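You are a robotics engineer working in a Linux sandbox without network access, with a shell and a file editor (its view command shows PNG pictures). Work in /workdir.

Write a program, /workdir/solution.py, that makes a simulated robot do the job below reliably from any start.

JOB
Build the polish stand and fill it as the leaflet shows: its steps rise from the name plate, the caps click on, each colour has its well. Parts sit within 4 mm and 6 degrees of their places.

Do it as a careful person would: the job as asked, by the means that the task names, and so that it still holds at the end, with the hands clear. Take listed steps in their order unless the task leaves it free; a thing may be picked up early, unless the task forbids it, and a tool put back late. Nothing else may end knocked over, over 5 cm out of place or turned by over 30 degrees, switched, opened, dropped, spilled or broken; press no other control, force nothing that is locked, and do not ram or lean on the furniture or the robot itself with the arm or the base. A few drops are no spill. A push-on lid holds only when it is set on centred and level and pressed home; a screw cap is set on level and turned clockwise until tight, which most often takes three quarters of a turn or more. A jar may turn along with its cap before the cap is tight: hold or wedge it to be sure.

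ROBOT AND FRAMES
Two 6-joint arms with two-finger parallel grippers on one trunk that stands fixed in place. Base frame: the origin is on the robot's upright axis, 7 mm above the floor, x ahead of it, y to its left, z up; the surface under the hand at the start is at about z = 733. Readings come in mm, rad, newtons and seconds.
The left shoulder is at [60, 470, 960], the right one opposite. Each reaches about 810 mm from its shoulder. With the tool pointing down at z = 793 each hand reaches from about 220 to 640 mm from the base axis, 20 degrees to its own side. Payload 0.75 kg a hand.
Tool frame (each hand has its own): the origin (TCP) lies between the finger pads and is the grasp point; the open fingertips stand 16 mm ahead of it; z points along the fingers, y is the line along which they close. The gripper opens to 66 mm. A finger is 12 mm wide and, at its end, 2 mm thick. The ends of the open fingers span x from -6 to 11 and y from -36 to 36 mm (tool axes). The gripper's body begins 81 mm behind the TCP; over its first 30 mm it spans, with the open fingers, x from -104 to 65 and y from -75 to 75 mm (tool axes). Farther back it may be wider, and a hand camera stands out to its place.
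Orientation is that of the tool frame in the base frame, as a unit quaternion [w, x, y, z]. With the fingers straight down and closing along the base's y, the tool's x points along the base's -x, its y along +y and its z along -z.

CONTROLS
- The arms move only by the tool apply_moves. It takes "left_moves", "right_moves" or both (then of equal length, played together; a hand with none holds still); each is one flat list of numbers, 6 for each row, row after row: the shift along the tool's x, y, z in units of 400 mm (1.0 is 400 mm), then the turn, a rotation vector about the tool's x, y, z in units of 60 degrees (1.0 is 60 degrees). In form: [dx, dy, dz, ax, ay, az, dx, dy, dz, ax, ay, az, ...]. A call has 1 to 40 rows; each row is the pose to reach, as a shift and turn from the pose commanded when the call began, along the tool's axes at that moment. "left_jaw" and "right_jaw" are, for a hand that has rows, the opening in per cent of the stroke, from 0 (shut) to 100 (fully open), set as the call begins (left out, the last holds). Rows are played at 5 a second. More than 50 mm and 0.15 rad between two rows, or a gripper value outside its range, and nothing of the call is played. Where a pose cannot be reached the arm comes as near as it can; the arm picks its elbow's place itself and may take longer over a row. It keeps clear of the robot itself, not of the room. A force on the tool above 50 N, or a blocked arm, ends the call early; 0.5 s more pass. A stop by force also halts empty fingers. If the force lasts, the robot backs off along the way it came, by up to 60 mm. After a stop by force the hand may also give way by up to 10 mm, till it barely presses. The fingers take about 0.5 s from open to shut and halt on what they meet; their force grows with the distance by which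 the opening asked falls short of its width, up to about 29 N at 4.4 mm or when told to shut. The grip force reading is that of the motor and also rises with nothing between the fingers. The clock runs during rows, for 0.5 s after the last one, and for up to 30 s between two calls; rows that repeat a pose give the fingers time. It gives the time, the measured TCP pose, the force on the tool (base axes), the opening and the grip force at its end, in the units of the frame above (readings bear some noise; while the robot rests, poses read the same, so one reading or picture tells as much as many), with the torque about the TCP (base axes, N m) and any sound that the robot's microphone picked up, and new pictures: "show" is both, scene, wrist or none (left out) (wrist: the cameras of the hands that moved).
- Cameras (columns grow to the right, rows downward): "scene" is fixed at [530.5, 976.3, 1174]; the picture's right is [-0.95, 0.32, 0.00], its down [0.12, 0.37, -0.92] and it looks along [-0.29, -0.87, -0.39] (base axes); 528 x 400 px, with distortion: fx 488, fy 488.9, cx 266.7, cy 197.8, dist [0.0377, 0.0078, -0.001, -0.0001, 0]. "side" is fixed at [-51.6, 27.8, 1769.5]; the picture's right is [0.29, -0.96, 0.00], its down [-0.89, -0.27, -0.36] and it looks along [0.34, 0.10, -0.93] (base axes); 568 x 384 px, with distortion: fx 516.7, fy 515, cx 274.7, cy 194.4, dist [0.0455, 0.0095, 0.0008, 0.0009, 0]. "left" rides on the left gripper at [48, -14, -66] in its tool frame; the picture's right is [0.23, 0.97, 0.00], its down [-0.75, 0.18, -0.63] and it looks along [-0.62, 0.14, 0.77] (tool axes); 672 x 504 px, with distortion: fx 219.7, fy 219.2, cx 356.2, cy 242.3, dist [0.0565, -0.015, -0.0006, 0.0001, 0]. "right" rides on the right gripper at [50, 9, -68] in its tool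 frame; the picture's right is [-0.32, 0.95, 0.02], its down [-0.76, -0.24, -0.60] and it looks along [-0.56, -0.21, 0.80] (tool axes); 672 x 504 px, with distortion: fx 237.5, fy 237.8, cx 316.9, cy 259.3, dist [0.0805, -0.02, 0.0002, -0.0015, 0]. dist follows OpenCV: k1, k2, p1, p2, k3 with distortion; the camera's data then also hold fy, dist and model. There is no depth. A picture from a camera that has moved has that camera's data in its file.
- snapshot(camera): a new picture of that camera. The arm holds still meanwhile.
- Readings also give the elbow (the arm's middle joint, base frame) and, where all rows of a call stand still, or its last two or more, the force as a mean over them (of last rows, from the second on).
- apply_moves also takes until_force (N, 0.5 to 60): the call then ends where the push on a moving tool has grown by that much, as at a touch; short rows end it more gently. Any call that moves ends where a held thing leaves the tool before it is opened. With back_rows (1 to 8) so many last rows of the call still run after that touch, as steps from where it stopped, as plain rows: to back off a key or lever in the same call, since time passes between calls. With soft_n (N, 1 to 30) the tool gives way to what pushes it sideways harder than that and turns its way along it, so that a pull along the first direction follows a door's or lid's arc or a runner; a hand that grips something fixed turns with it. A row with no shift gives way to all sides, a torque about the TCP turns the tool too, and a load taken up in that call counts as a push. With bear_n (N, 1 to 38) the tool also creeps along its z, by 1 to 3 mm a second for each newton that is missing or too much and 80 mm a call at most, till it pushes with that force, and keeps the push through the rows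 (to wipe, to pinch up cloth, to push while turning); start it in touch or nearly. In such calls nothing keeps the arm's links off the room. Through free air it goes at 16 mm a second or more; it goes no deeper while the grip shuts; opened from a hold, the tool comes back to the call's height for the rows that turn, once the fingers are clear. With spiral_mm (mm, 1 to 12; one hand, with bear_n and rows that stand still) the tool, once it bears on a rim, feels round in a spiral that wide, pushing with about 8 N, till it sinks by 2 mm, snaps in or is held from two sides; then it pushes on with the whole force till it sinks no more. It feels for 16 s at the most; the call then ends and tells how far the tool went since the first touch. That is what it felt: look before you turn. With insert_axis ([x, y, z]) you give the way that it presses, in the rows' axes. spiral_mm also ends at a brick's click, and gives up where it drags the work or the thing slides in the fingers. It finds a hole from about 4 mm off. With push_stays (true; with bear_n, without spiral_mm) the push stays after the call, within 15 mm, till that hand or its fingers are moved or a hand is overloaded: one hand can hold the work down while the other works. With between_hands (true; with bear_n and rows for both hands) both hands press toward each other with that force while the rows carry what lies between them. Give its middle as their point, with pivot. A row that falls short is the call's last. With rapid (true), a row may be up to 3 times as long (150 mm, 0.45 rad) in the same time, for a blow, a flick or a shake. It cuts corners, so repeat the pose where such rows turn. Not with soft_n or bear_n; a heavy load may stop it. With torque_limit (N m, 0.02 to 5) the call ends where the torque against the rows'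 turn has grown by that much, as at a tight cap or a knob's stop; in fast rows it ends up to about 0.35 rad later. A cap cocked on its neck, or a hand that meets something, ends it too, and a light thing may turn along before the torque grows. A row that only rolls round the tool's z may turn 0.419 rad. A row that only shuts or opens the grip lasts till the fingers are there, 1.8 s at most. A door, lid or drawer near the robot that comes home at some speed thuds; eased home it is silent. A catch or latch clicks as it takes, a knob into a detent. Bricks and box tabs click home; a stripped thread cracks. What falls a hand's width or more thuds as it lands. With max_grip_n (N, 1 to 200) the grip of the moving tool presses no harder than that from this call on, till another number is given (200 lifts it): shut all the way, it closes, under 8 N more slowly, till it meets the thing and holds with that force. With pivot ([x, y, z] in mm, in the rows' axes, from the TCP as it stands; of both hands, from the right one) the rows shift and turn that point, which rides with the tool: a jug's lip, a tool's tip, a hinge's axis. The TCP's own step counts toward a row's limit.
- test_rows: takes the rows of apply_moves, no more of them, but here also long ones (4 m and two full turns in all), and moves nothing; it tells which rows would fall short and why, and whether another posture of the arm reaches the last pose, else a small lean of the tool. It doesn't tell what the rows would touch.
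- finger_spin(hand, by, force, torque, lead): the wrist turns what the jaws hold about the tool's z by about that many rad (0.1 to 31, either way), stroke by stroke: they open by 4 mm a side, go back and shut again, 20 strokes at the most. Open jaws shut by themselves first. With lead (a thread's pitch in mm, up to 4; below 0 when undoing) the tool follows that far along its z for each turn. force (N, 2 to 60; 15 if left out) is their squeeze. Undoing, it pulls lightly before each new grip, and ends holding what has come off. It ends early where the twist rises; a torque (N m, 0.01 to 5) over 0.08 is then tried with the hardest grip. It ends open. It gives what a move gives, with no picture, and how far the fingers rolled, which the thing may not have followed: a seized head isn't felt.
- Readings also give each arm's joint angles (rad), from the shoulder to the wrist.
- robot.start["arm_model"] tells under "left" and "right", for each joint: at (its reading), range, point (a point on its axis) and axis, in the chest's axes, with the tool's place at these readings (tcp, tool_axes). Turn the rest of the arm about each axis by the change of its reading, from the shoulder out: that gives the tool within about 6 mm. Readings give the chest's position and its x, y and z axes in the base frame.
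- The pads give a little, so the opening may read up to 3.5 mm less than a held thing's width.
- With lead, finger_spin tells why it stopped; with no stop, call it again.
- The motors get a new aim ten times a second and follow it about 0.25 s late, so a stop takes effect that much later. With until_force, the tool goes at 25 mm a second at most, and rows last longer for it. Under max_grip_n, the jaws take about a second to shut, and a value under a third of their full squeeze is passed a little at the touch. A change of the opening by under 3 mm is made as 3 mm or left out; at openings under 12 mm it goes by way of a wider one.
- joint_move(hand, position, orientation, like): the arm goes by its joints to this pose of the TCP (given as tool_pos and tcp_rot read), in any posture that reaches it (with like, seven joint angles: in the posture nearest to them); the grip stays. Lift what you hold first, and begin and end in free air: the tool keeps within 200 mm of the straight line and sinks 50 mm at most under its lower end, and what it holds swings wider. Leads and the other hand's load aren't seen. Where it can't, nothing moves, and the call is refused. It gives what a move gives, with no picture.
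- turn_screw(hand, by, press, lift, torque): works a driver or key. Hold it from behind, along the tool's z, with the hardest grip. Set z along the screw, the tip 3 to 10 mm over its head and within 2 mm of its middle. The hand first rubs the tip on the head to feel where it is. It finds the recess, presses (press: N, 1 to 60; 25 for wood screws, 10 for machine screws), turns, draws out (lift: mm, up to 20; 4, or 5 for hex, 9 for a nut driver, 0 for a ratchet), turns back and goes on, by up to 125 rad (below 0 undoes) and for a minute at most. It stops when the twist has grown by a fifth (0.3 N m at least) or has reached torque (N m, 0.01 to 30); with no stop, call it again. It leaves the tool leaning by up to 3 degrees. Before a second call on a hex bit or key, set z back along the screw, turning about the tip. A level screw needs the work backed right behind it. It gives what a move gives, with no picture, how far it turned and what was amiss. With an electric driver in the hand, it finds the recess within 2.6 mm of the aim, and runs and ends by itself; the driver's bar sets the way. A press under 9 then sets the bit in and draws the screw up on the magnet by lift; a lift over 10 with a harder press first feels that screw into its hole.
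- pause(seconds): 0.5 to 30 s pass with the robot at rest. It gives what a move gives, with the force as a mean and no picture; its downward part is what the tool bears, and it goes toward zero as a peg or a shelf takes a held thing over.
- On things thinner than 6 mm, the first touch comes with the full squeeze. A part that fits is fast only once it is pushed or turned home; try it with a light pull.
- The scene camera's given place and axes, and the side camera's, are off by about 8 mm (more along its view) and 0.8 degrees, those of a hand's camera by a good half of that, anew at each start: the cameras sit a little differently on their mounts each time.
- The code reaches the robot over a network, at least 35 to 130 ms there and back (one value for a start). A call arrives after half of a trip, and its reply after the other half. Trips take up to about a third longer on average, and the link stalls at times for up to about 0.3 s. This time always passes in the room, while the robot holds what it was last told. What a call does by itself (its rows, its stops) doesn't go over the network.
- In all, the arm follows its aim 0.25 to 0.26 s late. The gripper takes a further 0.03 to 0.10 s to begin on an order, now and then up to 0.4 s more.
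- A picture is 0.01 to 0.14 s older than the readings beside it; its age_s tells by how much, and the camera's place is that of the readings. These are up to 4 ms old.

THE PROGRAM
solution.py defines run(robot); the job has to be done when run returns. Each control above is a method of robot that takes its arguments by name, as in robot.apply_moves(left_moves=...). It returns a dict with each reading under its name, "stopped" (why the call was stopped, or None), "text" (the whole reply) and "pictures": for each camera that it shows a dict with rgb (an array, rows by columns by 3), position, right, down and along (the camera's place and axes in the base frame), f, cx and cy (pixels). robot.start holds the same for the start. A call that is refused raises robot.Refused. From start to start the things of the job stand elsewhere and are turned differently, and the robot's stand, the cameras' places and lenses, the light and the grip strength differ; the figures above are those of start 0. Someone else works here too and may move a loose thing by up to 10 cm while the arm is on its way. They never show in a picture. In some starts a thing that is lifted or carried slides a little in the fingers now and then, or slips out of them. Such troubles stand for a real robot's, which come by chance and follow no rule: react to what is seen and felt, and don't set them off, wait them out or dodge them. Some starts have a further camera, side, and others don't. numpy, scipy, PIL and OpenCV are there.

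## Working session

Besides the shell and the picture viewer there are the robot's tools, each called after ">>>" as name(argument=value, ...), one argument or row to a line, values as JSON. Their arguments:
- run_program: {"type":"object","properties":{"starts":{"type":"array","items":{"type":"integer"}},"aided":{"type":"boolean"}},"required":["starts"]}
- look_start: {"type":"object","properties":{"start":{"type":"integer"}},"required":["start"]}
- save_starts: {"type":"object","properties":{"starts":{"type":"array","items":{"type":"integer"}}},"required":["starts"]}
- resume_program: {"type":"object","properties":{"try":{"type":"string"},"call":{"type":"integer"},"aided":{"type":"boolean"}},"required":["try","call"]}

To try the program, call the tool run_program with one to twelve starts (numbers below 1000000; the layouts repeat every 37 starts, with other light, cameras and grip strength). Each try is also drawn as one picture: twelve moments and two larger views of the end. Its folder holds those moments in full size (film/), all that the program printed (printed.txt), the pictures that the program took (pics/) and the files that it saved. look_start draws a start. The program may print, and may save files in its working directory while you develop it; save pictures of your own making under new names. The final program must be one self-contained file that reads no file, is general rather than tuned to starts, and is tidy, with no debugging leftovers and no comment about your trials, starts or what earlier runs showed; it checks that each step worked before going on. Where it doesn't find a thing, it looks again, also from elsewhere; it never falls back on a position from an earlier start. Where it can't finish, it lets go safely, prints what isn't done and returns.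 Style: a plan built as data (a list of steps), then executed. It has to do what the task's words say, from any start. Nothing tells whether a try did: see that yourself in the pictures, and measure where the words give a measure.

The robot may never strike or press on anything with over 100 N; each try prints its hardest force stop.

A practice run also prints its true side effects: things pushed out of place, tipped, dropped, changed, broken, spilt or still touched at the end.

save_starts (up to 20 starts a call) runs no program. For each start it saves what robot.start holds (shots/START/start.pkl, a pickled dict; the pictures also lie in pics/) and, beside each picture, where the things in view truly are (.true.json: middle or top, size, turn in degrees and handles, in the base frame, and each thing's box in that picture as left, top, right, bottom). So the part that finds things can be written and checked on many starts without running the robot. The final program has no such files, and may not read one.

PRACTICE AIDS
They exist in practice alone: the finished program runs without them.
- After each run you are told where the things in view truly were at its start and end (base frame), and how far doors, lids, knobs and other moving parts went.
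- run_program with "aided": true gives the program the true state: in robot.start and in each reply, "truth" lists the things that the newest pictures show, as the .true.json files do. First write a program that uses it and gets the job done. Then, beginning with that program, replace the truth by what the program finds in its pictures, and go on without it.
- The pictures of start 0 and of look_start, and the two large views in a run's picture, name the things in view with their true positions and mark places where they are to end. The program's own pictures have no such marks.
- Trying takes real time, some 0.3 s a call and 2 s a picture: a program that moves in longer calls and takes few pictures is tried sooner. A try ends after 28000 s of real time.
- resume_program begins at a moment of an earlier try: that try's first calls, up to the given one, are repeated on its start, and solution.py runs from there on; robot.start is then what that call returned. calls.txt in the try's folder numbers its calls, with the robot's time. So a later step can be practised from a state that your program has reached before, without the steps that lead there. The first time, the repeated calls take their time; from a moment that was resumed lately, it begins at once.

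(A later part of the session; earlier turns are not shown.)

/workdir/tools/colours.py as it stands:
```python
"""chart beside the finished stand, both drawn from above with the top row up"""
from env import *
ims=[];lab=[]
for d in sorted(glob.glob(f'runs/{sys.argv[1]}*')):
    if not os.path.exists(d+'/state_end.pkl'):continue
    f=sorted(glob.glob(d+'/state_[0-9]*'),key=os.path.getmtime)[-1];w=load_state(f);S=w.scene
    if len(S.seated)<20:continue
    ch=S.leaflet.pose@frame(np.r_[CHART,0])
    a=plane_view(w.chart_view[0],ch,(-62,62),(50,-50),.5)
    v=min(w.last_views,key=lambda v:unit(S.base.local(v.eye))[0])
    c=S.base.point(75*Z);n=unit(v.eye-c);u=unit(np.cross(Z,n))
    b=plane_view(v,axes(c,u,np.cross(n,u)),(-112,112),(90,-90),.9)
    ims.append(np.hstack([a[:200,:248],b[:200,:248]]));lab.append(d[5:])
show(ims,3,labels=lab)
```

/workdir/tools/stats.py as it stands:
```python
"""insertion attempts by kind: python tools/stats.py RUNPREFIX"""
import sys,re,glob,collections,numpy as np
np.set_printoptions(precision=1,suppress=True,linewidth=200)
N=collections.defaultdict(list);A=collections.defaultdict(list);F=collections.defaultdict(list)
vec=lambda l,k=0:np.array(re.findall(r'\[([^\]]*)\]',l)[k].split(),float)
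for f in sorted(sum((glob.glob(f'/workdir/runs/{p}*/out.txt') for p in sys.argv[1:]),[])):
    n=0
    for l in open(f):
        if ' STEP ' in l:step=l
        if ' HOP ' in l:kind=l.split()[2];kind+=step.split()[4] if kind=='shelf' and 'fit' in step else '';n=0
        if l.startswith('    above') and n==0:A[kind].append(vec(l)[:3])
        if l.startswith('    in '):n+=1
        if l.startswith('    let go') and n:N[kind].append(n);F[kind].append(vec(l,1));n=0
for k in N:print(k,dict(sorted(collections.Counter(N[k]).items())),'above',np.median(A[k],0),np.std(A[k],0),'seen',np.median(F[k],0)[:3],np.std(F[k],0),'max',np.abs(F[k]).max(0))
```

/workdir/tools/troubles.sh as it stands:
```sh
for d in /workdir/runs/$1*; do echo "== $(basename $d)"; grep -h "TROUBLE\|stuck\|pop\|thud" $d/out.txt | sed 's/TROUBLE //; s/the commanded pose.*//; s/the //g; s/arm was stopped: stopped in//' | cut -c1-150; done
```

>>> run_program(
  starts=[0,3,14,2,5,8,12,13,19,27,30],
  aided=true,
)

```text
start 0: the program ran to its end; ended at 979 s after 411 calls; force stops 0; side effects: none; picture: runs/020_start0/film.png
truly, at the start (base frame, mm): stepped side middle [349.0, 341.0, 797.0], turned 90.0 degrees; stepped side middle [350.0, 295.0, 797.0], turned 90.0 degrees; bamboo shelf middle [217.0, 368.0, 750.0], turned -88.0 degrees; gel polish bottle middle [309.0, 18.0, 776.0], turned 141.0 degrees; gel polish bottle middle [280.0, -31.0, 776.0], turned 91.0 degrees; gel polish bottle middle [433.0, -57.0, 776.0], turned -52.0 degrees; bamboo shelf middle [232.0, 142.0, 750.0], turned 93.0 degrees; gel polish bottle middle [451.0, -231.0, 747.0], turned -178.0 degrees; gel polish bottle middle [373.0, -146.0, 776.0], turned 99.0 degrees; gel polish bottle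 middle [307.0, -138.0, 776.0], turned 28.0 degrees; bamboo shelf middle [229.0, -65.0, 750.0], turned 89.0 degrees; gel polish bottle middle [449.0, 25.0, 776.0], turned 80.0 degrees; gel polish bottle middle [379.0, 14.0, 776.0], turned -2.0 degrees; gel polish bottle middle [337.0, -31.0, 776.0], turned 145.0 degrees; peg cap middle [417.0, 541.0, 740.0], turned -80.0 degrees; peg cap middle [470.0, 418.0, 740.0], turned -35.0 degrees
truly, at the end (base frame, mm): stepped side middle [345.0, 239.0, 800.0], turned -89.0 degrees; stepped side middle [347.0, 86.0, 800.0], turned -89.0 degrees; bamboo shelf middle [389.0, 164.0, 839.0], turned -89.0 degrees; gel polish bottle middle [300.0, 203.0, 813.0], turned -101.0 degrees; gel polish bottle middle [301.0, 161.0, 813.0], turned 159.0 degrees; gel polish bottle middle [301.0, 119.0, 813.0], turned -82.0 degrees; bamboo shelf middle [301.0, 161.0, 782.0], turned -89.0 degrees; gel polish bottle middle [344.0, 205.0, 841.0], turned 125.0 degrees; gel polish bottle middle [346.0, 163.0, 841.0], turned 175.0 degrees; gel polish bottle middle [346.0, 122.0, 841.0], turned -58.0 degrees; bamboo shelf middle [346.0, 163.0, 811.0], turned 91.0 degrees; gel polish bottle middle [388.0, 206.0, 870.0], turned 5.0 degrees; gel polish bottle middle [389.0, 164.0, 870.0], turned -96.0 degrees; gel polish bottle middle [390.0, 122.0, 870.0], turned 41.0 degrees; peg cap middle [391.0, 87.0, 853.0], turned 26.0 degrees; peg cap middle [303.0, 86.0, 795.0], turned 153.0 degrees
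1 troubles; ALL DONE cpu 49 mem 226

start 3: the program ran to its end; ended at 1001 s after 423 calls; force stops 0; side effects: none; picture: runs/020_start3/film.png
truly, at the start (base frame, mm): stepped side middle [418.0, 223.0, 810.0], turned 92.0 degrees; stepped side middle [419.0, 177.0, 810.0], turned 92.0 degrees; bamboo shelf middle [298.0, 240.0, 762.0], turned 84.0 degrees; gel polish bottle middle [455.0, -178.0, 789.0], turned 124.0 degrees; gel polish bottle middle [460.0, -138.0, 789.0], turned -150.0 degrees; gel polish bottle middle [547.0, -102.0, 779.0], turned 126.0 degrees; bamboo shelf middle [295.0, 36.0, 762.0], turned 91.0 degrees; gel polish bottle middle [339.0, -303.0, 779.0], turned -111.0 degrees; gel polish bottle middle [384.0, -91.0, 789.0], turned 132.0 degrees; gel polish bottle middle [508.0, 112.0, 789.0], turned -165.0 degrees; bamboo shelf middle [296.0, -177.0, 762.0], turned 92.0 degrees; gel polish bottle middle [411.0, -247.0, 789.0], turned -41.0 degrees; gel polish bottle middle [446.0, -305.0, 779.0], turned 11.0 degrees; gel polish bottle middle [347.0, -192.0, 789.0], turned 71.0 degrees; peg cap middle [529.0, 347.0, 752.0], turned -105.0 degrees; peg cap middle [393.0, 424.0, 752.0], turned 12.0 degrees
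truly, at the end (base frame, mm): stepped side middle [418.0, 118.0, 813.0], turned -89.0 degrees; stepped side middle [422.0, -35.0, 813.0], turned -89.0 degrees; bamboo shelf middle [375.0, 39.0, 795.0], turned -89.0 degrees; gel polish bottle middle [375.0, 82.0, 825.0], turned 93.0 degrees; gel polish bottle middle [375.0, 39.0, 825.0], turned 169.0 degrees; gel polish bottle middle [375.0, -3.0, 825.0], turned 96.0 degrees; bamboo shelf middle [419.0, 41.0, 823.0], turned 91.0 degrees; gel polish bottle middle [419.0, 83.0, 854.0], turned -140.0 degrees; gel polish bottle middle [419.0, 40.0, 854.0], turned 80.0 degrees; gel polish bottle middle [420.0, -2.0, 854.0], turned -159.0 degrees; bamboo shelf middle [463.0, 42.0, 852.0], turned -89.0 degrees; gel polish bottle middle [463.0, 84.0, 883.0], turned -76.0 degrees; gel polish bottle middle [463.0, 42.0, 883.0], turned -26.0 degrees; gel polish bottle middle [465.0, 0.0, 883.0], turned -141.0 degrees; peg cap middle [462.0, 119.0, 865.0], turned 101.0 degrees; peg cap middle [466.0, -34.0, 865.0], turned -143.0 degrees
0 troubles; ALL DONE cpu 41 mem 226

start 14: the program ran to its end; ended at 1409 s after 567 calls; force stops 0; side effects: none; picture: runs/020_start14/film.png
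truly, at the start (base frame, mm): stepped side middle [524.0, 185.0, 802.0], turned 87.0 degrees; stepped side middle [522.0, 140.0, 802.0], turned 87.0 degrees; bamboo shelf middle [400.0, 264.0, 754.0], turned 77.0 degrees; gel polish bottle middle [596.0, -161.0, 781.0], turned -104.0 degrees; gel polish bottle middle [431.0, -348.0, 771.0], turned 10.0 degrees; gel polish bottle middle [455.0, -184.0, 781.0], turned 88.0 degrees; bamboo shelf middle [383.0, 10.0, 754.0], turned 87.0 degrees; gel polish bottle middle [454.0, -119.0, 781.0], turned -51.0 degrees; gel polish bottle middle [498.0, -361.0, 771.0], turned -142.0 degrees; gel polish bottle middle [656.0, 47.0, 752.0], turned -87.0 degrees; bamboo shelf middle [382.0, -186.0, 754.0], turned 91.0 degrees; gel polish bottle middle [641.0, -72.0, 751.0], turned -7.0 degrees; gel polish bottle middle [618.0, -274.0, 771.0], turned -80.0 degrees; gel polish bottle middle [497.0, -142.0, 781.0], turned 35.0 degrees; peg cap middle [617.0, 242.0, 754.0], turned -179.0 degrees; peg cap middle [578.0, 286.0, 754.0], turned 78.0 degrees
truly, at the end (base frame, mm): stepped side middle [512.0, 80.0, 804.0], turned -92.0 degrees; stepped side middle [505.0, -72.0, 804.0], turned -92.0 degrees; bamboo shelf middle [464.0, 6.0, 787.0], turned -92.0 degrees; gel polish bottle middle [466.0, 48.0, 817.0], turned -68.0 degrees; gel polish bottle middle [464.0, 6.0, 817.0], turned -111.0 degrees; gel polish bottle middle [462.0, -37.0, 817.0], turned 79.0 degrees; bamboo shelf middle [508.0, 4.0, 815.0], turned 88.0 degrees; gel polish bottle middle [510.0, 46.0, 845.0], turned -114.0 degrees; gel polish bottle middle [509.0, 4.0, 845.0], turned 143.0 degrees; gel polish bottle middle [506.0, -37.0, 845.0], turned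 42.0 degrees; bamboo shelf middle [552.0, 3.0, 844.0], turned -92.0 degrees; gel polish bottle middle [553.0, 45.0, 874.0], turned 99.0 degrees; gel polish bottle middle [551.0, 2.0, 874.0], turned -70.0 degrees; gel polish bottle middle [550.0, -39.0, 874.0], turned -10.0 degrees; peg cap middle [505.0, -71.0, 828.0], turned 169.0 degrees; peg cap middle [549.0, -73.0, 857.0], turned 15.0 degrees
1 troubles; ALL DONE cpu 74 mem 270

start 2: the program ran to its end; ended at 889 s after 364 calls; force stops 0; side effects: none; picture: runs/020_start2/film.png
truly, at the start (base frame, mm): stepped side middle [506.0, 138.0, 805.0], turned 85.0 degrees; stepped side middle [502.0, 91.0, 805.0], turned 85.0 degrees; bamboo shelf middle [417.0, 265.0, 756.0], turned 172.0 degrees; gel polish bottle middle [582.0, -157.0, 783.0], turned 144.0 degrees; gel polish bottle middle [393.0, -184.0, 783.0], turned -95.0 degrees; gel polish bottle middle [404.0, -324.0, 783.0], turned -50.0 degrees; bamboo shelf middle [371.0, -51.0, 756.0], turned 83.0 degrees; gel polish bottle middle [298.0, -424.0, 752.0], turned -3.0 degrees; gel polish bottle middle [517.0, -263.0, 783.0], turned -116.0 degrees; gel polish bottle middle [409.0, -236.0, 783.0], turned -86.0 degrees; bamboo shelf middle [333.0, -253.0, 756.0], turned -94.0 degrees; gel polish bottle middle [506.0, -186.0, 783.0], turned -159.0 degrees; gel polish bottle middle [570.0, -198.0, 783.0], turned -4.0 degrees; gel polish bottle middle [443.0, -401.0, 774.0], turned -28.0 degrees; peg cap middle [393.0, 208.0, 755.0], turned -174.0 degrees; peg cap middle [589.0, -35.0, 755.0], turned -30.0 degrees
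truly, at the end (base frame, mm): stepped side middle [492.0, 29.0, 808.0], turned -96.0 degrees; stepped side middle [477.0, -127.0, 808.0], turned -96.0 degrees; bamboo shelf middle [530.0, -53.0, 848.0], turned -96.0 degrees; gel polish bottle middle [582.0, -157.0, 783.0], turned 144.0 degrees; gel polish bottle middle [393.0, -184.0, 783.0], turned -95.0 degrees; gel polish bottle middle [404.0, -324.0, 783.0], turned -50.0 degrees; bamboo shelf middle [440.0, -45.0, 789.0], turned 84.0 degrees; gel polish bottle middle [483.0, -336.0, 783.0], turned 91.0 degrees; gel polish bottle middle [517.0, -263.0, 783.0], turned -116.0 degrees; gel polish bottle middle [409.0, -236.0, 783.0], turned -86.0 degrees; bamboo shelf middle [485.0, -49.0, 819.0], turned 85.0 degrees; gel polish bottle middle [506.0, -186.0, 783.0], turned -159.0 degrees; gel polish bottle middle [570.0, -198.0, 783.0], turned -4.0 degrees; gel polish bottle middle [443.0, -401.0, 774.0], turned -28.0 degrees; peg cap middle [477.0, -127.0, 832.0], turned -119.0 degrees; peg cap middle [550.0, -322.0, 755.0], turned 40.0 degrees
6 troubles; not done: put on the left cap of the top shelf cpu 56 mem 226

start 5: the program ran to its end; ended at 1045 s after 448 calls; force stops 0; side effects: none; picture: runs/020_start5/film.png
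truly, at the start (base frame, mm): stepped side middle [411.0, 416.0, 807.0], turned 93.0 degrees; stepped side middle [413.0, 372.0, 807.0], turned 93.0 degrees; bamboo shelf middle [544.0, 346.0, 759.0], turned -72.0 degrees; gel polish bottle middle [602.0, 122.0, 759.0], turned -85.0 degrees; gel polish bottle middle [366.0, -134.0, 778.0], turned 120.0 degrees; gel polish bottle middle [373.0, 19.0, 787.0], turned 124.0 degrees; bamboo shelf middle [296.0, 216.0, 761.0], turned 94.0 degrees; gel polish bottle middle [417.0, -134.0, 778.0], turned -89.0 degrees; gel polish bottle middle [471.0, 2.0, 787.0], turned 139.0 degrees; gel polish bottle middle [450.0, 88.0, 787.0], turned -67.0 degrees; bamboo shelf middle [317.0, 22.0, 761.0], turned 101.0 degrees; gel polish bottle middle [350.0, 101.0, 787.0], turned -101.0 degrees; gel polish bottle middle [310.0, -107.0, 778.0], turned 114.0 degrees; gel polish bottle middle [549.0, 31.0, 778.0], turned 126.0 degrees; peg cap middle [257.0, 538.0, 761.0], turned 35.0 degrees; peg cap middle [353.0, 632.0, 752.0], turned -146.0 degrees
truly, at the end (base frame, mm): stepped side middle [420.0, 167.0, 810.0], turned -87.0 degrees; stepped side middle [412.0, 314.0, 810.0], turned -87.0 degrees; bamboo shelf middle [458.0, 244.0, 848.0], turned -87.0 degrees; gel polish bottle middle [370.0, 279.0, 822.0], turned -17.0 degrees; gel polish bottle middle [374.0, 239.0, 822.0], turned -146.0 degrees; gel polish bottle middle [376.0, 198.0, 822.0], turned 56.0 degrees; bamboo shelf middle [373.0, 239.0, 793.0], turned 93.0 degrees; gel polish bottle middle [414.0, 282.0, 850.0], turned 7.0 degrees; gel polish bottle middle [415.0, 242.0, 850.0], turned 171.0 degrees; gel polish bottle middle [418.0, 201.0, 850.0], turned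 -50.0 degrees; bamboo shelf middle [415.0, 241.0, 821.0], turned 93.0 degrees; gel polish bottle middle [456.0, 284.0, 878.0], turned 18.0 degrees; gel polish bottle middle [457.0, 243.0, 878.0], turned -155.0 degrees; gel polish bottle middle [461.0, 203.0, 878.0], turned -151.0 degrees; peg cap middle [369.0, 312.0, 806.0], turned 9.0 degrees; peg cap middle [420.0, 167.0, 833.0], turned 93.0 degrees
1 troubles; ALL DONE cpu 46 mem 226

start 8: the program ran to its end; ended at 1120 s after 471 calls; force stops 0; side effects: none; picture: runs/020_start8/film.png
truly, at the start (base frame, mm): stepped side middle [500.0, 161.0, 798.0], turned 96.0 degrees; stepped side middle [505.0, 114.0, 798.0], turned 96.0 degrees; bamboo shelf middle [317.0, 273.0, 749.0], turned 177.0 degrees; gel polish bottle middle [397.0, -343.0, 777.0], turned -96.0 degrees; gel polish bottle middle [417.0, -268.0, 777.0], turned 81.0 degrees; gel polish bottle middle [611.0, 23.0, 777.0], turned 160.0 degrees; bamboo shelf middle [380.0, 59.0, 749.0], turned 99.0 degrees; gel polish bottle middle [547.0, -337.0, 777.0], turned -178.0 degrees; gel polish bottle middle [457.0, -382.0, 767.0], turned 3.0 degrees; gel polish bottle middle [497.0, -249.0, 777.0], turned -102.0 degrees; bamboo shelf middle [630.0, -120.0, 749.0], turned 82.0 degrees; gel polish bottle middle [417.0, -201.0, 777.0], turned -180.0 degrees; gel polish bottle middle [375.0, -152.0, 777.0], turned 125.0 degrees; gel polish bottle middle [561.0, -240.0, 777.0], turned -75.0 degrees; peg cap middle [509.0, 363.0, 739.0], turned 133.0 degrees; peg cap middle [424.0, 341.0, 739.0], turned -43.0 degrees
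truly, at the end (base frame, mm): stepped side middle [528.0, -101.0, 801.0], turned -83.0 degrees; stepped side middle [509.0, 53.0, 801.0], turned -83.0 degrees; bamboo shelf middle [519.0, -24.0, 812.0], turned 97.0 degrees; gel polish bottle middle [469.0, 13.0, 814.0], turned -36.0 degrees; gel polish bottle middle [474.0, -30.0, 814.0], turned 142.0 degrees; gel polish bottle middle [479.0, -72.0, 814.0], turned -128.0 degrees; bamboo shelf middle [474.0, -30.0, 782.0], turned 97.0 degrees; gel polish bottle middle [514.0, 19.0, 843.0], turned -53.0 degrees; gel polish bottle middle [519.0, -24.0, 843.0], turned 142.0 degrees; gel polish bottle middle [525.0, -66.0, 843.0], turned -5.0 degrees; bamboo shelf middle [563.0, -19.0, 841.0], turned 97.0 degrees; gel polish bottle middle [558.0, 23.0, 872.0], turned 158.0 degrees; gel polish bottle middle [562.0, -20.0, 872.0], turned -156.0 degrees; gel polish bottle middle [568.0, -62.0, 872.0], turned -1.0 degrees; peg cap middle [554.0, 59.0, 854.0], turned 39.0 degrees; peg cap middle [528.0, -101.0, 825.0], turned -162.0 degrees
1 troubles; ALL DONE cpu 50 mem 226

start 12: the program ran to its end; ended at 1196 s after 505 calls; force stops 0; side effects: none; picture: runs/020_start12/film.png
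truly, at the start (base frame, mm): stepped side middle [519.0, 285.0, 813.0], turned 92.0 degrees; stepped side middle [517.0, 215.0, 814.0], turned 85.0 degrees; bamboo shelf middle [385.0, 348.0, 766.0], turned 76.0 degrees; gel polish bottle middle [544.0, -64.0, 793.0], turned -34.0 degrees; gel polish bottle middle [402.0, -253.0, 783.0], turned -15.0 degrees; gel polish bottle middle [503.0, -74.0, 793.0], turned 103.0 degrees; bamboo shelf middle [377.0, 101.0, 766.0], turned 88.0 degrees; gel polish bottle middle [652.0, 48.0, 763.0], turned 87.0 degrees; gel polish bottle middle [541.0, -188.0, 793.0], turned -75.0 degrees; gel polish bottle middle [553.0, -135.0, 793.0], turned -163.0 degrees; bamboo shelf middle [362.0, -127.0, 766.0], turned 91.0 degrees; gel polish bottle middle [592.0, -319.0, 763.0], turned 177.0 degrees; gel polish bottle middle [656.0, -132.0, 763.0], turned -100.0 degrees; gel polish bottle middle [497.0, -118.0, 793.0], turned 123.0 degrees; peg cap middle [462.0, 388.0, 766.0], turned -18.0 degrees; peg cap middle [545.0, 377.0, 766.0], turned -3.0 degrees
truly, at the end (base frame, mm): stepped side middle [494.0, 7.0, 816.0], turned -95.0 degrees; stepped side middle [507.0, 159.0, 816.0], turned -95.0 degrees; bamboo shelf middle [500.0, 83.0, 827.0], turned -95.0 degrees; gel polish bottle middle [459.0, 130.0, 829.0], turned -83.0 degrees; gel polish bottle middle [457.0, 88.0, 829.0], turned -168.0 degrees; gel polish bottle middle [454.0, 46.0, 829.0], turned 78.0 degrees; bamboo shelf middle [456.0, 88.0, 799.0], turned -95.0 degrees; gel polish bottle middle [503.0, 125.0, 858.0], turned -72.0 degrees; gel polish bottle middle [499.0, 84.0, 858.0], turned -122.0 degrees; gel polish bottle middle [496.0, 42.0, 858.0], turned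 -109.0 degrees; bamboo shelf middle [544.0, 79.0, 856.0], turned 86.0 degrees; gel polish bottle middle [547.0, 121.0, 886.0], turned 155.0 degrees; gel polish bottle middle [545.0, 79.0, 886.0], turned 68.0 degrees; gel polish bottle middle [541.0, 38.0, 886.0], turned -166.0 degrees; peg cap middle [494.0, 7.0, 840.0], turned -80.0 degrees; peg cap middle [463.0, 163.0, 812.0], turned -142.0 degrees
3 troubles; ALL DONE cpu 73 mem 225

start 13: the program ran to its end; ended at 1011 s after 427 calls; force stops 0; side effects: none; picture: runs/020_start13/film.png
truly, at the start (base frame, mm): stepped side middle [492.0, 229.0, 801.0], turned -94.0 degrees; stepped side middle [489.0, 185.0, 801.0], turned 86.0 degrees; bamboo shelf middle [385.0, 260.0, 755.0], turned 83.0 degrees; gel polish bottle middle [527.0, -119.0, 781.0], turned 67.0 degrees; gel polish bottle middle [574.0, -277.0, 772.0], turned -48.0 degrees; gel polish bottle middle [473.0, -79.0, 781.0], turned 28.0 degrees; bamboo shelf middle [360.0, 65.0, 755.0], turned 77.0 degrees; gel polish bottle middle [404.0, -172.0, 781.0], turned -14.0 degrees; gel polish bottle middle [359.0, -294.0, 772.0], turned 6.0 degrees; gel polish bottle middle [565.0, -12.0, 781.0], turned -82.0 degrees; bamboo shelf middle [357.0, -136.0, 755.0], turned 81.0 degrees; gel polish bottle middle [460.0, -169.0, 781.0], turned 10.0 degrees; gel polish bottle middle [556.0, -151.0, 781.0], turned -121.0 degrees; gel polish bottle middle [428.0, -236.0, 781.0], turned -64.0 degrees; peg cap middle [462.0, 325.0, 755.0], turned 99.0 degrees; peg cap middle [428.0, 278.0, 755.0], turned 132.0 degrees
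truly, at the end (base frame, mm): stepped side middle [466.0, -14.0, 804.0], turned -94.0 degrees; stepped side middle [477.0, 133.0, 804.0], turned -94.0 degrees; bamboo shelf middle [429.0, 62.0, 787.0], turned -94.0 degrees; gel polish bottle middle [432.0, 103.0, 816.0], turned 42.0 degrees; gel polish bottle middle [430.0, 62.0, 816.0], turned -70.0 degrees; gel polish bottle middle [426.0, 22.0, 816.0], turned -16.0 degrees; bamboo shelf middle [471.0, 59.0, 814.0], turned -94.0 degrees; gel polish bottle middle [474.0, 100.0, 844.0], turned -98.0 degrees; gel polish bottle middle [472.0, 60.0, 844.0], turned -64.0 degrees; gel polish bottle middle [469.0, 18.0, 844.0], turned -58.0 degrees; bamboo shelf middle [513.0, 56.0, 842.0], turned 86.0 degrees; gel polish bottle middle [517.0, 96.0, 872.0], turned 70.0 degrees; gel polish bottle middle [514.0, 56.0, 872.0], turned -126.0 degrees; gel polish bottle middle [510.0, 15.0, 872.0], turned -165.0 degrees; peg cap middle [424.0, -11.0, 799.0], turned 4.0 degrees; peg cap middle [477.0, 133.0, 827.0], turned 72.0 degrees
1 troubles; ALL DONE cpu 43 mem 226

start 19: the program ran to its end; ended at 1279 s after 536 calls; force stops 0; side effects: none; picture: runs/020_start19/film.png
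truly, at the start (base frame, mm): stepped side middle [452.0, 330.0, 804.0], turned 95.0 degrees; stepped side middle [456.0, 284.0, 804.0], turned 95.0 degrees; bamboo shelf middle [298.0, 368.0, 757.0], turned 109.0 degrees; gel polish bottle middle [537.0, 12.0, 783.0], turned 121.0 degrees; gel polish bottle middle [415.0, -209.0, 774.0], turned -80.0 degrees; gel polish bottle middle [403.0, -11.0, 783.0], turned -174.0 degrees; bamboo shelf middle [331.0, 130.0, 757.0], turned 94.0 degrees; gel polish bottle middle [508.0, -47.0, 783.0], turned 45.0 degrees; gel polish bottle middle [668.0, -146.0, 753.0], turned -84.0 degrees; gel polish bottle middle [569.0, 47.0, 783.0], turned -46.0 degrees; bamboo shelf middle [363.0, -85.0, 757.0], turned -81.0 degrees; gel polish bottle middle [681.0, -72.0, 753.0], turned 99.0 degrees; gel polish bottle middle [544.0, -244.0, 754.0], turned 6.0 degrees; gel polish bottle middle [610.0, 127.0, 753.0], turned -91.0 degrees; peg cap middle [347.0, 405.0, 756.0], turned 164.0 degrees; peg cap middle [534.0, 454.0, 756.0], turned 73.0 degrees
truly, at the end (base frame, mm): stepped side middle [457.0, 226.0, 807.0], turned -85.0 degrees; stepped side middle [471.0, 74.0, 807.0], turned -85.0 degrees; bamboo shelf middle [464.0, 150.0, 818.0], turned -85.0 degrees; gel polish bottle middle [415.0, 189.0, 820.0], turned 176.0 degrees; gel polish bottle middle [420.0, 147.0, 820.0], turned -119.0 degrees; gel polish bottle middle [423.0, 105.0, 820.0], turned -62.0 degrees; bamboo shelf middle [420.0, 147.0, 789.0], turned -85.0 degrees; gel polish bottle middle [460.0, 192.0, 848.0], turned 170.0 degrees; gel polish bottle middle [464.0, 150.0, 848.0], turned 12.0 degrees; gel polish bottle middle [467.0, 108.0, 848.0], turned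 -50.0 degrees; bamboo shelf middle [507.0, 154.0, 846.0], turned -85.0 degrees; gel polish bottle middle [504.0, 196.0, 877.0], turned -18.0 degrees; gel polish bottle middle [508.0, 154.0, 877.0], turned 90.0 degrees; gel polish bottle middle [511.0, 113.0, 877.0], turned 72.0 degrees; peg cap middle [501.0, 230.0, 860.0], turned 147.0 degrees; peg cap middle [427.0, 70.0, 802.0], turned -89.0 degrees
0 troubles; ALL DONE cpu 61 mem 226

start 27: the program ran to its end; ended at 1270 s after 582 calls; force stops 0; side effects: none; picture: runs/020_start27/film.png
truly, at the start (base frame, mm): stepped side middle [533.0, 159.0, 805.0], turned 84.0 degrees; stepped side middle [528.0, 113.0, 805.0], turned 84.0 degrees; bamboo shelf middle [406.0, 220.0, 757.0], turned 87.0 degrees; gel polish bottle middle [656.0, -123.0, 769.0], turned 83.0 degrees; gel polish bottle middle [521.0, -397.0, 774.0], turned -24.0 degrees; gel polish bottle middle [646.0, 30.0, 774.0], turned 86.0 degrees; bamboo shelf middle [393.0, -6.0, 757.0], turned -101.0 degrees; gel polish bottle middle [579.0, -381.0, 774.0], turned -47.0 degrees; gel polish bottle middle [581.0, -222.0, 784.0], turned -64.0 degrees; gel polish bottle middle [647.0, -183.0, 770.0], turned 34.0 degrees; bamboo shelf middle [365.0, -203.0, 757.0], turned -87.0 degrees; gel polish bottle middle [548.0, -290.0, 784.0], turned 3.0 degrees; gel polish bottle middle [557.0, -205.0, 784.0], turned 177.0 degrees; gel polish bottle middle [523.0, -182.0, 784.0], turned -83.0 degrees; peg cap middle [528.0, 270.0, 756.0], turned -149.0 degrees; peg cap middle [329.0, -80.0, 747.0], turned -11.0 degrees
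truly, at the end (base frame, mm): stepped side middle [519.0, 50.0, 808.0], turned -93.0 degrees; stepped side middle [510.0, -103.0, 808.0], turned -94.0 degrees; bamboo shelf middle [558.0, -29.0, 847.0], turned 86.0 degrees; gel polish bottle middle [473.0, 18.0, 820.0], turned -23.0 degrees; gel polish bottle middle [470.0, -25.0, 820.0], turned -119.0 degrees; gel polish bottle middle [468.0, -66.0, 820.0], turned 84.0 degrees; bamboo shelf middle [514.0, -26.0, 818.0], turned -94.0 degrees; gel polish bottle middle [517.0, 17.0, 849.0], turned -77.0 degrees; gel polish bottle middle [514.0, -26.0, 849.0], turned -19.0 degrees; gel polish bottle middle [511.0, -68.0, 849.0], turned 56.0 degrees; bamboo shelf middle [470.0, -24.0, 790.0], turned -94.0 degrees; gel polish bottle middle [560.0, 13.0, 878.0], turned -17.0 degrees; gel polish bottle middle [558.0, -29.0, 878.0], turned -131.0 degrees; gel polish bottle middle [555.0, -71.0, 878.0], turned -126.0 degrees; peg cap middle [475.0, 53.0, 803.0], turned -121.0 degrees; peg cap middle [466.0, -101.0, 803.0], turned 2.0 degrees
3 troubles; ALL DONE cpu 54 mem 226

start 30: the program ran to its end; ended at 998 s after 440 calls; force stops 0; side effects: none; picture: runs/020_start30/film.png
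truly, at the start (base frame, mm): stepped side middle [485.0, 291.0, 805.0], turned 86.0 degrees; stepped side middle [482.0, 244.0, 805.0], turned 86.0 degrees; bamboo shelf middle [594.0, 300.0, 756.0], turned -95.0 degrees; gel polish bottle middle [559.0, -21.0, 784.0], turned 41.0 degrees; gel polish bottle middle [429.0, -247.0, 774.0], turned 23.0 degrees; gel polish bottle middle [550.0, -92.0, 784.0], turned -92.0 degrees; bamboo shelf middle [325.0, 141.0, 757.0], turned 83.0 degrees; gel polish bottle middle [452.0, -96.0, 784.0], turned 138.0 degrees; gel polish bottle middle [400.0, -41.0, 784.0], turned -165.0 degrees; gel polish bottle middle [507.0, -52.0, 784.0], turned -139.0 degrees; bamboo shelf middle [339.0, -95.0, 757.0], turned -98.0 degrees; gel polish bottle middle [534.0, -176.0, 784.0], turned -135.0 degrees; gel polish bottle middle [387.0, -99.0, 784.0], turned 10.0 degrees; gel polish bottle middle [536.0, -256.0, 774.0], turned 108.0 degrees; peg cap middle [604.0, 96.0, 747.0], turned 50.0 degrees; peg cap middle [307.0, 274.0, 747.0], turned 95.0 degrees
truly, at the end (base frame, mm): stepped side middle [464.0, 190.0, 808.0], turned -92.0 degrees; stepped side middle [458.0, 36.0, 808.0], turned -92.0 degrees; bamboo shelf middle [505.0, 112.0, 848.0], turned -92.0 degrees; gel polish bottle middle [418.0, 156.0, 821.0], turned 19.0 degrees; gel polish bottle middle [416.0, 114.0, 821.0], turned -52.0 degrees; gel polish bottle middle [416.0, 72.0, 821.0], turned -56.0 degrees; bamboo shelf middle [416.0, 114.0, 790.0], turned 88.0 degrees; gel polish bottle middle [463.0, 156.0, 850.0], turned 179.0 degrees; gel polish bottle middle [460.0, 114.0, 850.0], turned -126.0 degrees; gel polish bottle middle [460.0, 71.0, 850.0], turned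 -77.0 degrees; bamboo shelf middle [461.0, 113.0, 819.0], turned -92.0 degrees; gel polish bottle middle [507.0, 154.0, 879.0], turned -151.0 degrees; gel polish bottle middle [506.0, 112.0, 879.0], turned 74.0 degrees; gel polish bottle middle [504.0, 70.0, 879.0], turned -153.0 degrees; peg cap middle [458.0, 36.0, 832.0], turned 64.0 degrees; peg cap middle [508.0, 189.0, 861.0], turned 96.0 degrees
0 troubles; ALL DONE cpu 53 mem 226
```

```bash
cd /workdir; sh tools/troubles.sh 020; python tools/stats.py 020; ./py tools/colours.py 020
```

```text
== 020_start0
208 put on left cap of middle shelf: cap is not where it was
== 020_start12
117 lay parts out: cap did not stay where it was put
323 put on left cap of top shelf: cap is not where it was
398 put in left bottle of middle shelf: left arm fell short
== 020_start13
111 fit bottom shelf: shelf does not sit right
== 020_start14
493 put in middle bottle of bottom shelf: it is not to be found
== 020_start19
== 020_start2
327 put on left cap of top shelf: there is no way to get it there
333 put on left cap of top shelf: there is no way to get it there
339 put on left cap of top shelf: there is no way to get it there
345 put on left cap of top shelf: there is no way to get it there
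351 put on left cap of top shelf: there is no way to get it there
357 put on left cap of top shelf: there is no way to get it there
== 020_start27
278 put on right cap of middle shelf: left arm stopped in row 15 (left hand): held thing left tool; 
491 put in right bottle of middle shelf: right arm stopped in row 6 (right hand): held thing left tool; 
548 put in right bottle of bottom shelf: left arm was held up
== 020_start3
== 020_start30
== 020_start5
238 put on left cap of middle shelf: fingers missed cap
== 020_start8
177 put on right cap of bottom shelf: cap is not where it was
side {1: 17, 2: 2, 3: 2, 4: 1} above [-1.1  0.4 13.6] [0.7 0.9 0.5] seen [-1.4  0.8 -0.8] [1.  1.4 0.5 0.3 0.3 0.4] max [3.  2.9 1.8 0.8 0.9 1. ]
shelfbottom {1: 11} above [-0.6  0.2 22.6] [0.9 1.1 0.6] seen [-1.8  0.3 -0.7] [1.  1.1 0.5 0.1 0.2 0.4] max [3.5 2.1 1.6 0.2 0.5 0.8]
shelfmiddle {1: 11} above [-1.3  0.8 22. ] [0.8 1.1 0.6] seen [-0.6  0.2 -0.2] [0.6 0.5 0.5 0.2 0.2 0.1] max [2.1 1.5 1.2 0.3 0.6 0.2]
shelftop {1: 10, 2: 1} above [-2.   0.3 21.5] [0.8 1.  0.7] seen [-0.7  0.6  0.2] [0.6 0.7 0.6 0.2 0.2 0.2] max [2.2 1.7 1.3 0.4 0.5 0.5]
cap {1: 61, 2: 3} above [0.1 0.1 9.4] [0.7 0.9 1.1] seen [0.  0.2 1.6] [0.6 0.5 0.8 0.8 1.2 0.3] max [2.2 1.1 2.9 1.9 2.6 0.7]
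bottle {1: 86, 2: 3, 3: 1} above [-0.5 -0.5  9.7] [0.9 1.1 2.1] seen [ 0.1  0.3 -0.2] [1.  0.9 0.6 0.9 1.  0.6] max [3.  2.5 1.4 2.5 2.5 2. ]
```

View /workdir/view/a.png

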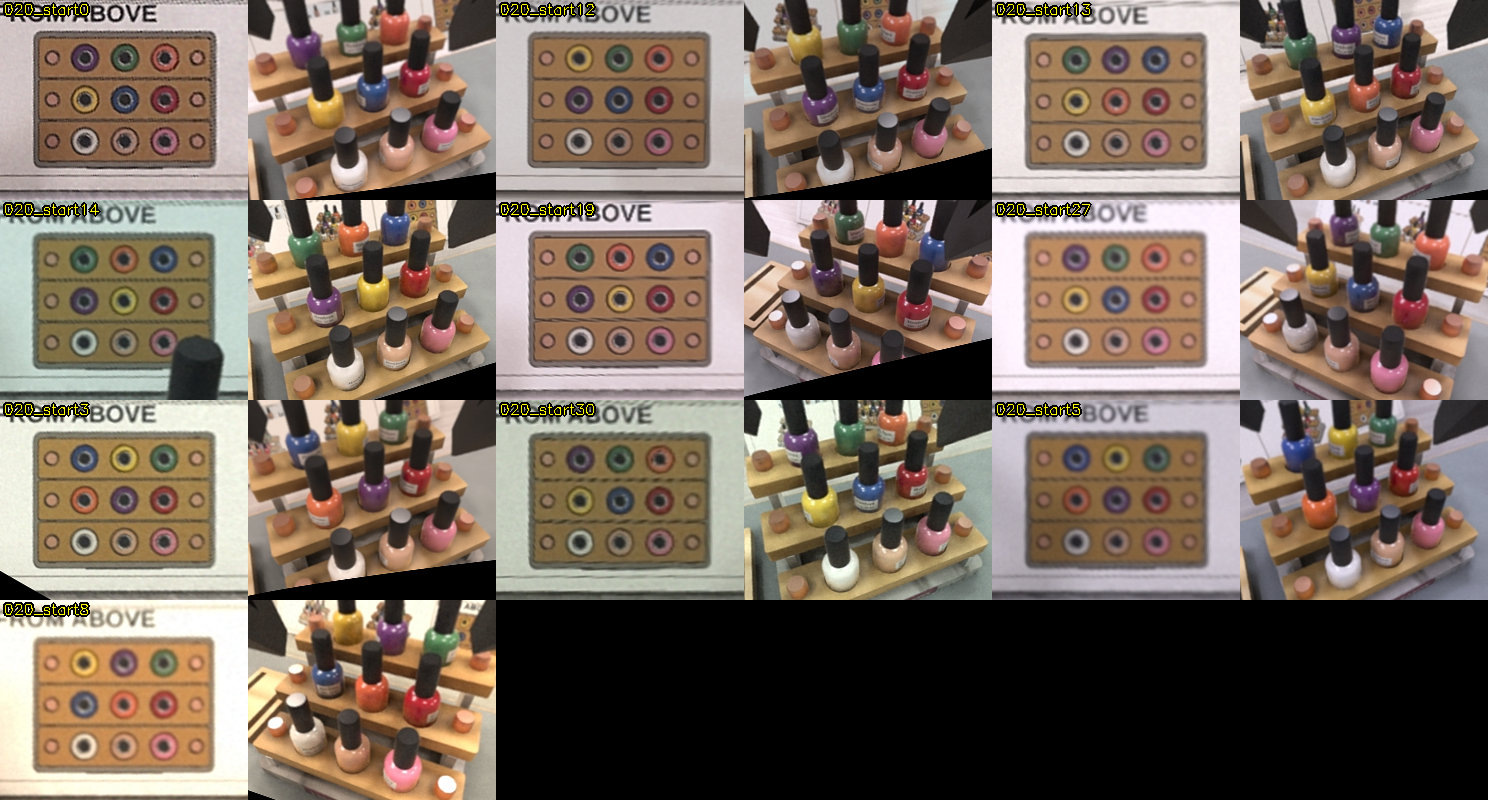

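```bash
cd /workdir; grep "HOP\|TROUBLE\|stuck\|STOCK" runs/020_start2/out.txt | cut -c1-260; cat tools/why.py | head -40
```

```text
44 STOCK 36 [0, 0, 0, 0]
44 HOP bottle [ 297.5 -421.9  755.4] yaw 25.3 tilt 92.1 s 1.024 sup 0.70 n 283 2.0 r g[ 0  0 50] w16 t32>60 [ 481 -335  752]
56 HOP cap [587.0 -32.3 759.5] yaw -0.1 tilt 0.3 s 1.024 sup 0.74 n 130 4.4 r g[0 0 6] w15 t30>30 [ 544 -320  752]
70 HOP cap [618.8  93.6 750.3] yaw 1.1 tilt 0.1 s 1.024 sup 0.77 n 136 5.1 l g[0 0 6] w15 t22>23 [378 107 753]
86 HOP side [499.5  92.8 807.9] yaw 174.5 tilt 0.1 s 1.024 sup 0.68 n 946 3.0 l g[36  0 72] w8 t30>30 [485 -68 768] | r g[ 8  0 48] w8 t15>15 [ 480 -125  755]
101 HOP side [485.2 -67.4 822.2] yaw 115.0 tilt 0.3 s 1.024 sup 0.68 n 946 1.3 r g[ 8  0 48] w8 t15>15 [ 480 -125  755]
118 HOP side [503.6 139.7 808.1] yaw 174.8 tilt 0.2 s 1.024 sup 0.69 n 854 1.9 l g[ 8  0 48] w8 t15>15 [492  28 757]
135 HOP shelf [369.9 -49.3 758.4] yaw -6.4 tilt 0.5 s 1.024 sup 0.87 n 972 1.1 r g[0 0 6] w42 t15>15 [441 -45 786]
152 HOP shelf [ 332.2 -251.1  758.8] yaw -4.2 tilt 0.2 s 1.024 sup 0.84 n 1181 1.1 r g[0 0 6] w42 t15>15 [486 -50 816]
167 HOP shelf [414.5 265.3 759.4] yaw 82.4 tilt 0.8 s 1.024 sup 0.80 n 1198 3.2 l g[ 0 25  6] w42 t44>45 [529 -52 844]
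183 HOP cap [377.2 106.7 759.1] yaw 9.7 tilt 0.9 s 1.024 sup 0.77 n 136 1.6 r g[0 0 6] w15 t29>30 [ 434 -124  799]
207 HOP cap [503.0 335.3 750.4] yaw 2.0 tilt 0.3 s 1.024 sup 0.90 n 114 1.1 l g[0 0 6] w15 t15>15 [447  34 800]
234 HOP cap [391.2 209.6 759.0] yaw 0.3 tilt 0.3 s 1.024 sup 0.82 n 118 2.1 l g[0 0 6] w15 t45>45 [ 478 -125  829]
258 HOP cap [583.2 228.1 760.6] yaw -3.1 tilt 0.1 s 1.024 sup 0.84 n 116 1.2 l g[0 0 6] w15 t15>15 [491  30 829]
285 HOP cap [586.4 329.0 750.4] yaw -5.5 tilt 0.1 s 1.024 sup 0.76 n 69 2.6 l g[0 0 6] w15 t15>15 [367 -16 752] | r g[0 0 6] w15 t15>15 [ 522 -130  857]
297 HOP cap [368.3 -16.6 758.1] yaw -65.1 tilt 1.2 s 1.024 sup 0.76 n 69 1.1 r g[0 0 6] w15 t15>15 [ 522 -130  857]
327 TROUBLE put on the left cap of the top shelf: there is no way to get it there
333 STOCK 4 [0, 0, 0, 0]
333 TROUBLE put on the left cap of the top shelf: there is no way to get it there
339 STOCK 4 [0, 0, 0, 0]
339 TROUBLE put on the left cap of the top shelf: there is no way to get it there
345 STOCK 4 [0, 0, 0, 0]
345 TROUBLE put on the left cap of the top shelf: there is no way to get it there
351 STOCK 4 [0, 0, 0, 0]
351 TROUBLE put on the left cap of the top shelf: there is no way to get it there
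357 STOCK 4 [0, 0, 0, 0]
357 TROUBLE put on the left cap of the top shelf: there is no way to get it there
363 STOCK 4 [0, 0, 0, 0]
"""best grips of a part and what limits them"""
from env import *
def why(w,part,obstacles=None,n=6,grips=None):
    S=w.scene;obstacles=obstacles or S.obstacles(part);R=[]
    for arm in w.arms:
        for g in grips or GRIPS[part.kind]+SPARE_GRIPS.get(part.kind,[]):
            T=part.levelled()@part.kind.spins@g.pose(part.scale,True);T=T[(T[:,2,2]<-.2)&(abs(T[:,2,1])<.52)]
            if not len(T):continue
            hand=hand_points(g.opening(part.scale),arm.mount);want=np.interp(hand[:,2],(-72,-10),(14,5))
            for t in T[np.isfinite(strain(arm,T))]:
                P=carry(backed(t,[0,18,40]),hand)+np.outer(hand[:,2]>0,4*Z)
                D=np.array([(o.distance(P)).min(0) for o in obstacles]);o,k=np.unravel_index((D-.25*want).argmin(),D.shape)
                R.append((round(D[o,k]-.25*want[k],1),arm.name,g.point,round(g.skew*57),t[:3,2].round(2),round(t[2,1],2),obstacles[o].kind.name,obstacles[o].middle[:2].round(),hand[k].round(),'own %.1f'%part.distance(carry(t,hand[hand[:,2]<5])).min()))
    print(desc(part),len(R))
    for r in sorted(R,key=lambda r:-r[0])[:n]:print('  ',*r)
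if __name__=='__main__':
    w=load_state(state(sys.argv[1],int(sys.argv[2])))
    for xy in sys.argv[3:]:why(w,min(w.scene.parts,key=lambda p:norm(p.middle[:2]-eval(xy))))
```

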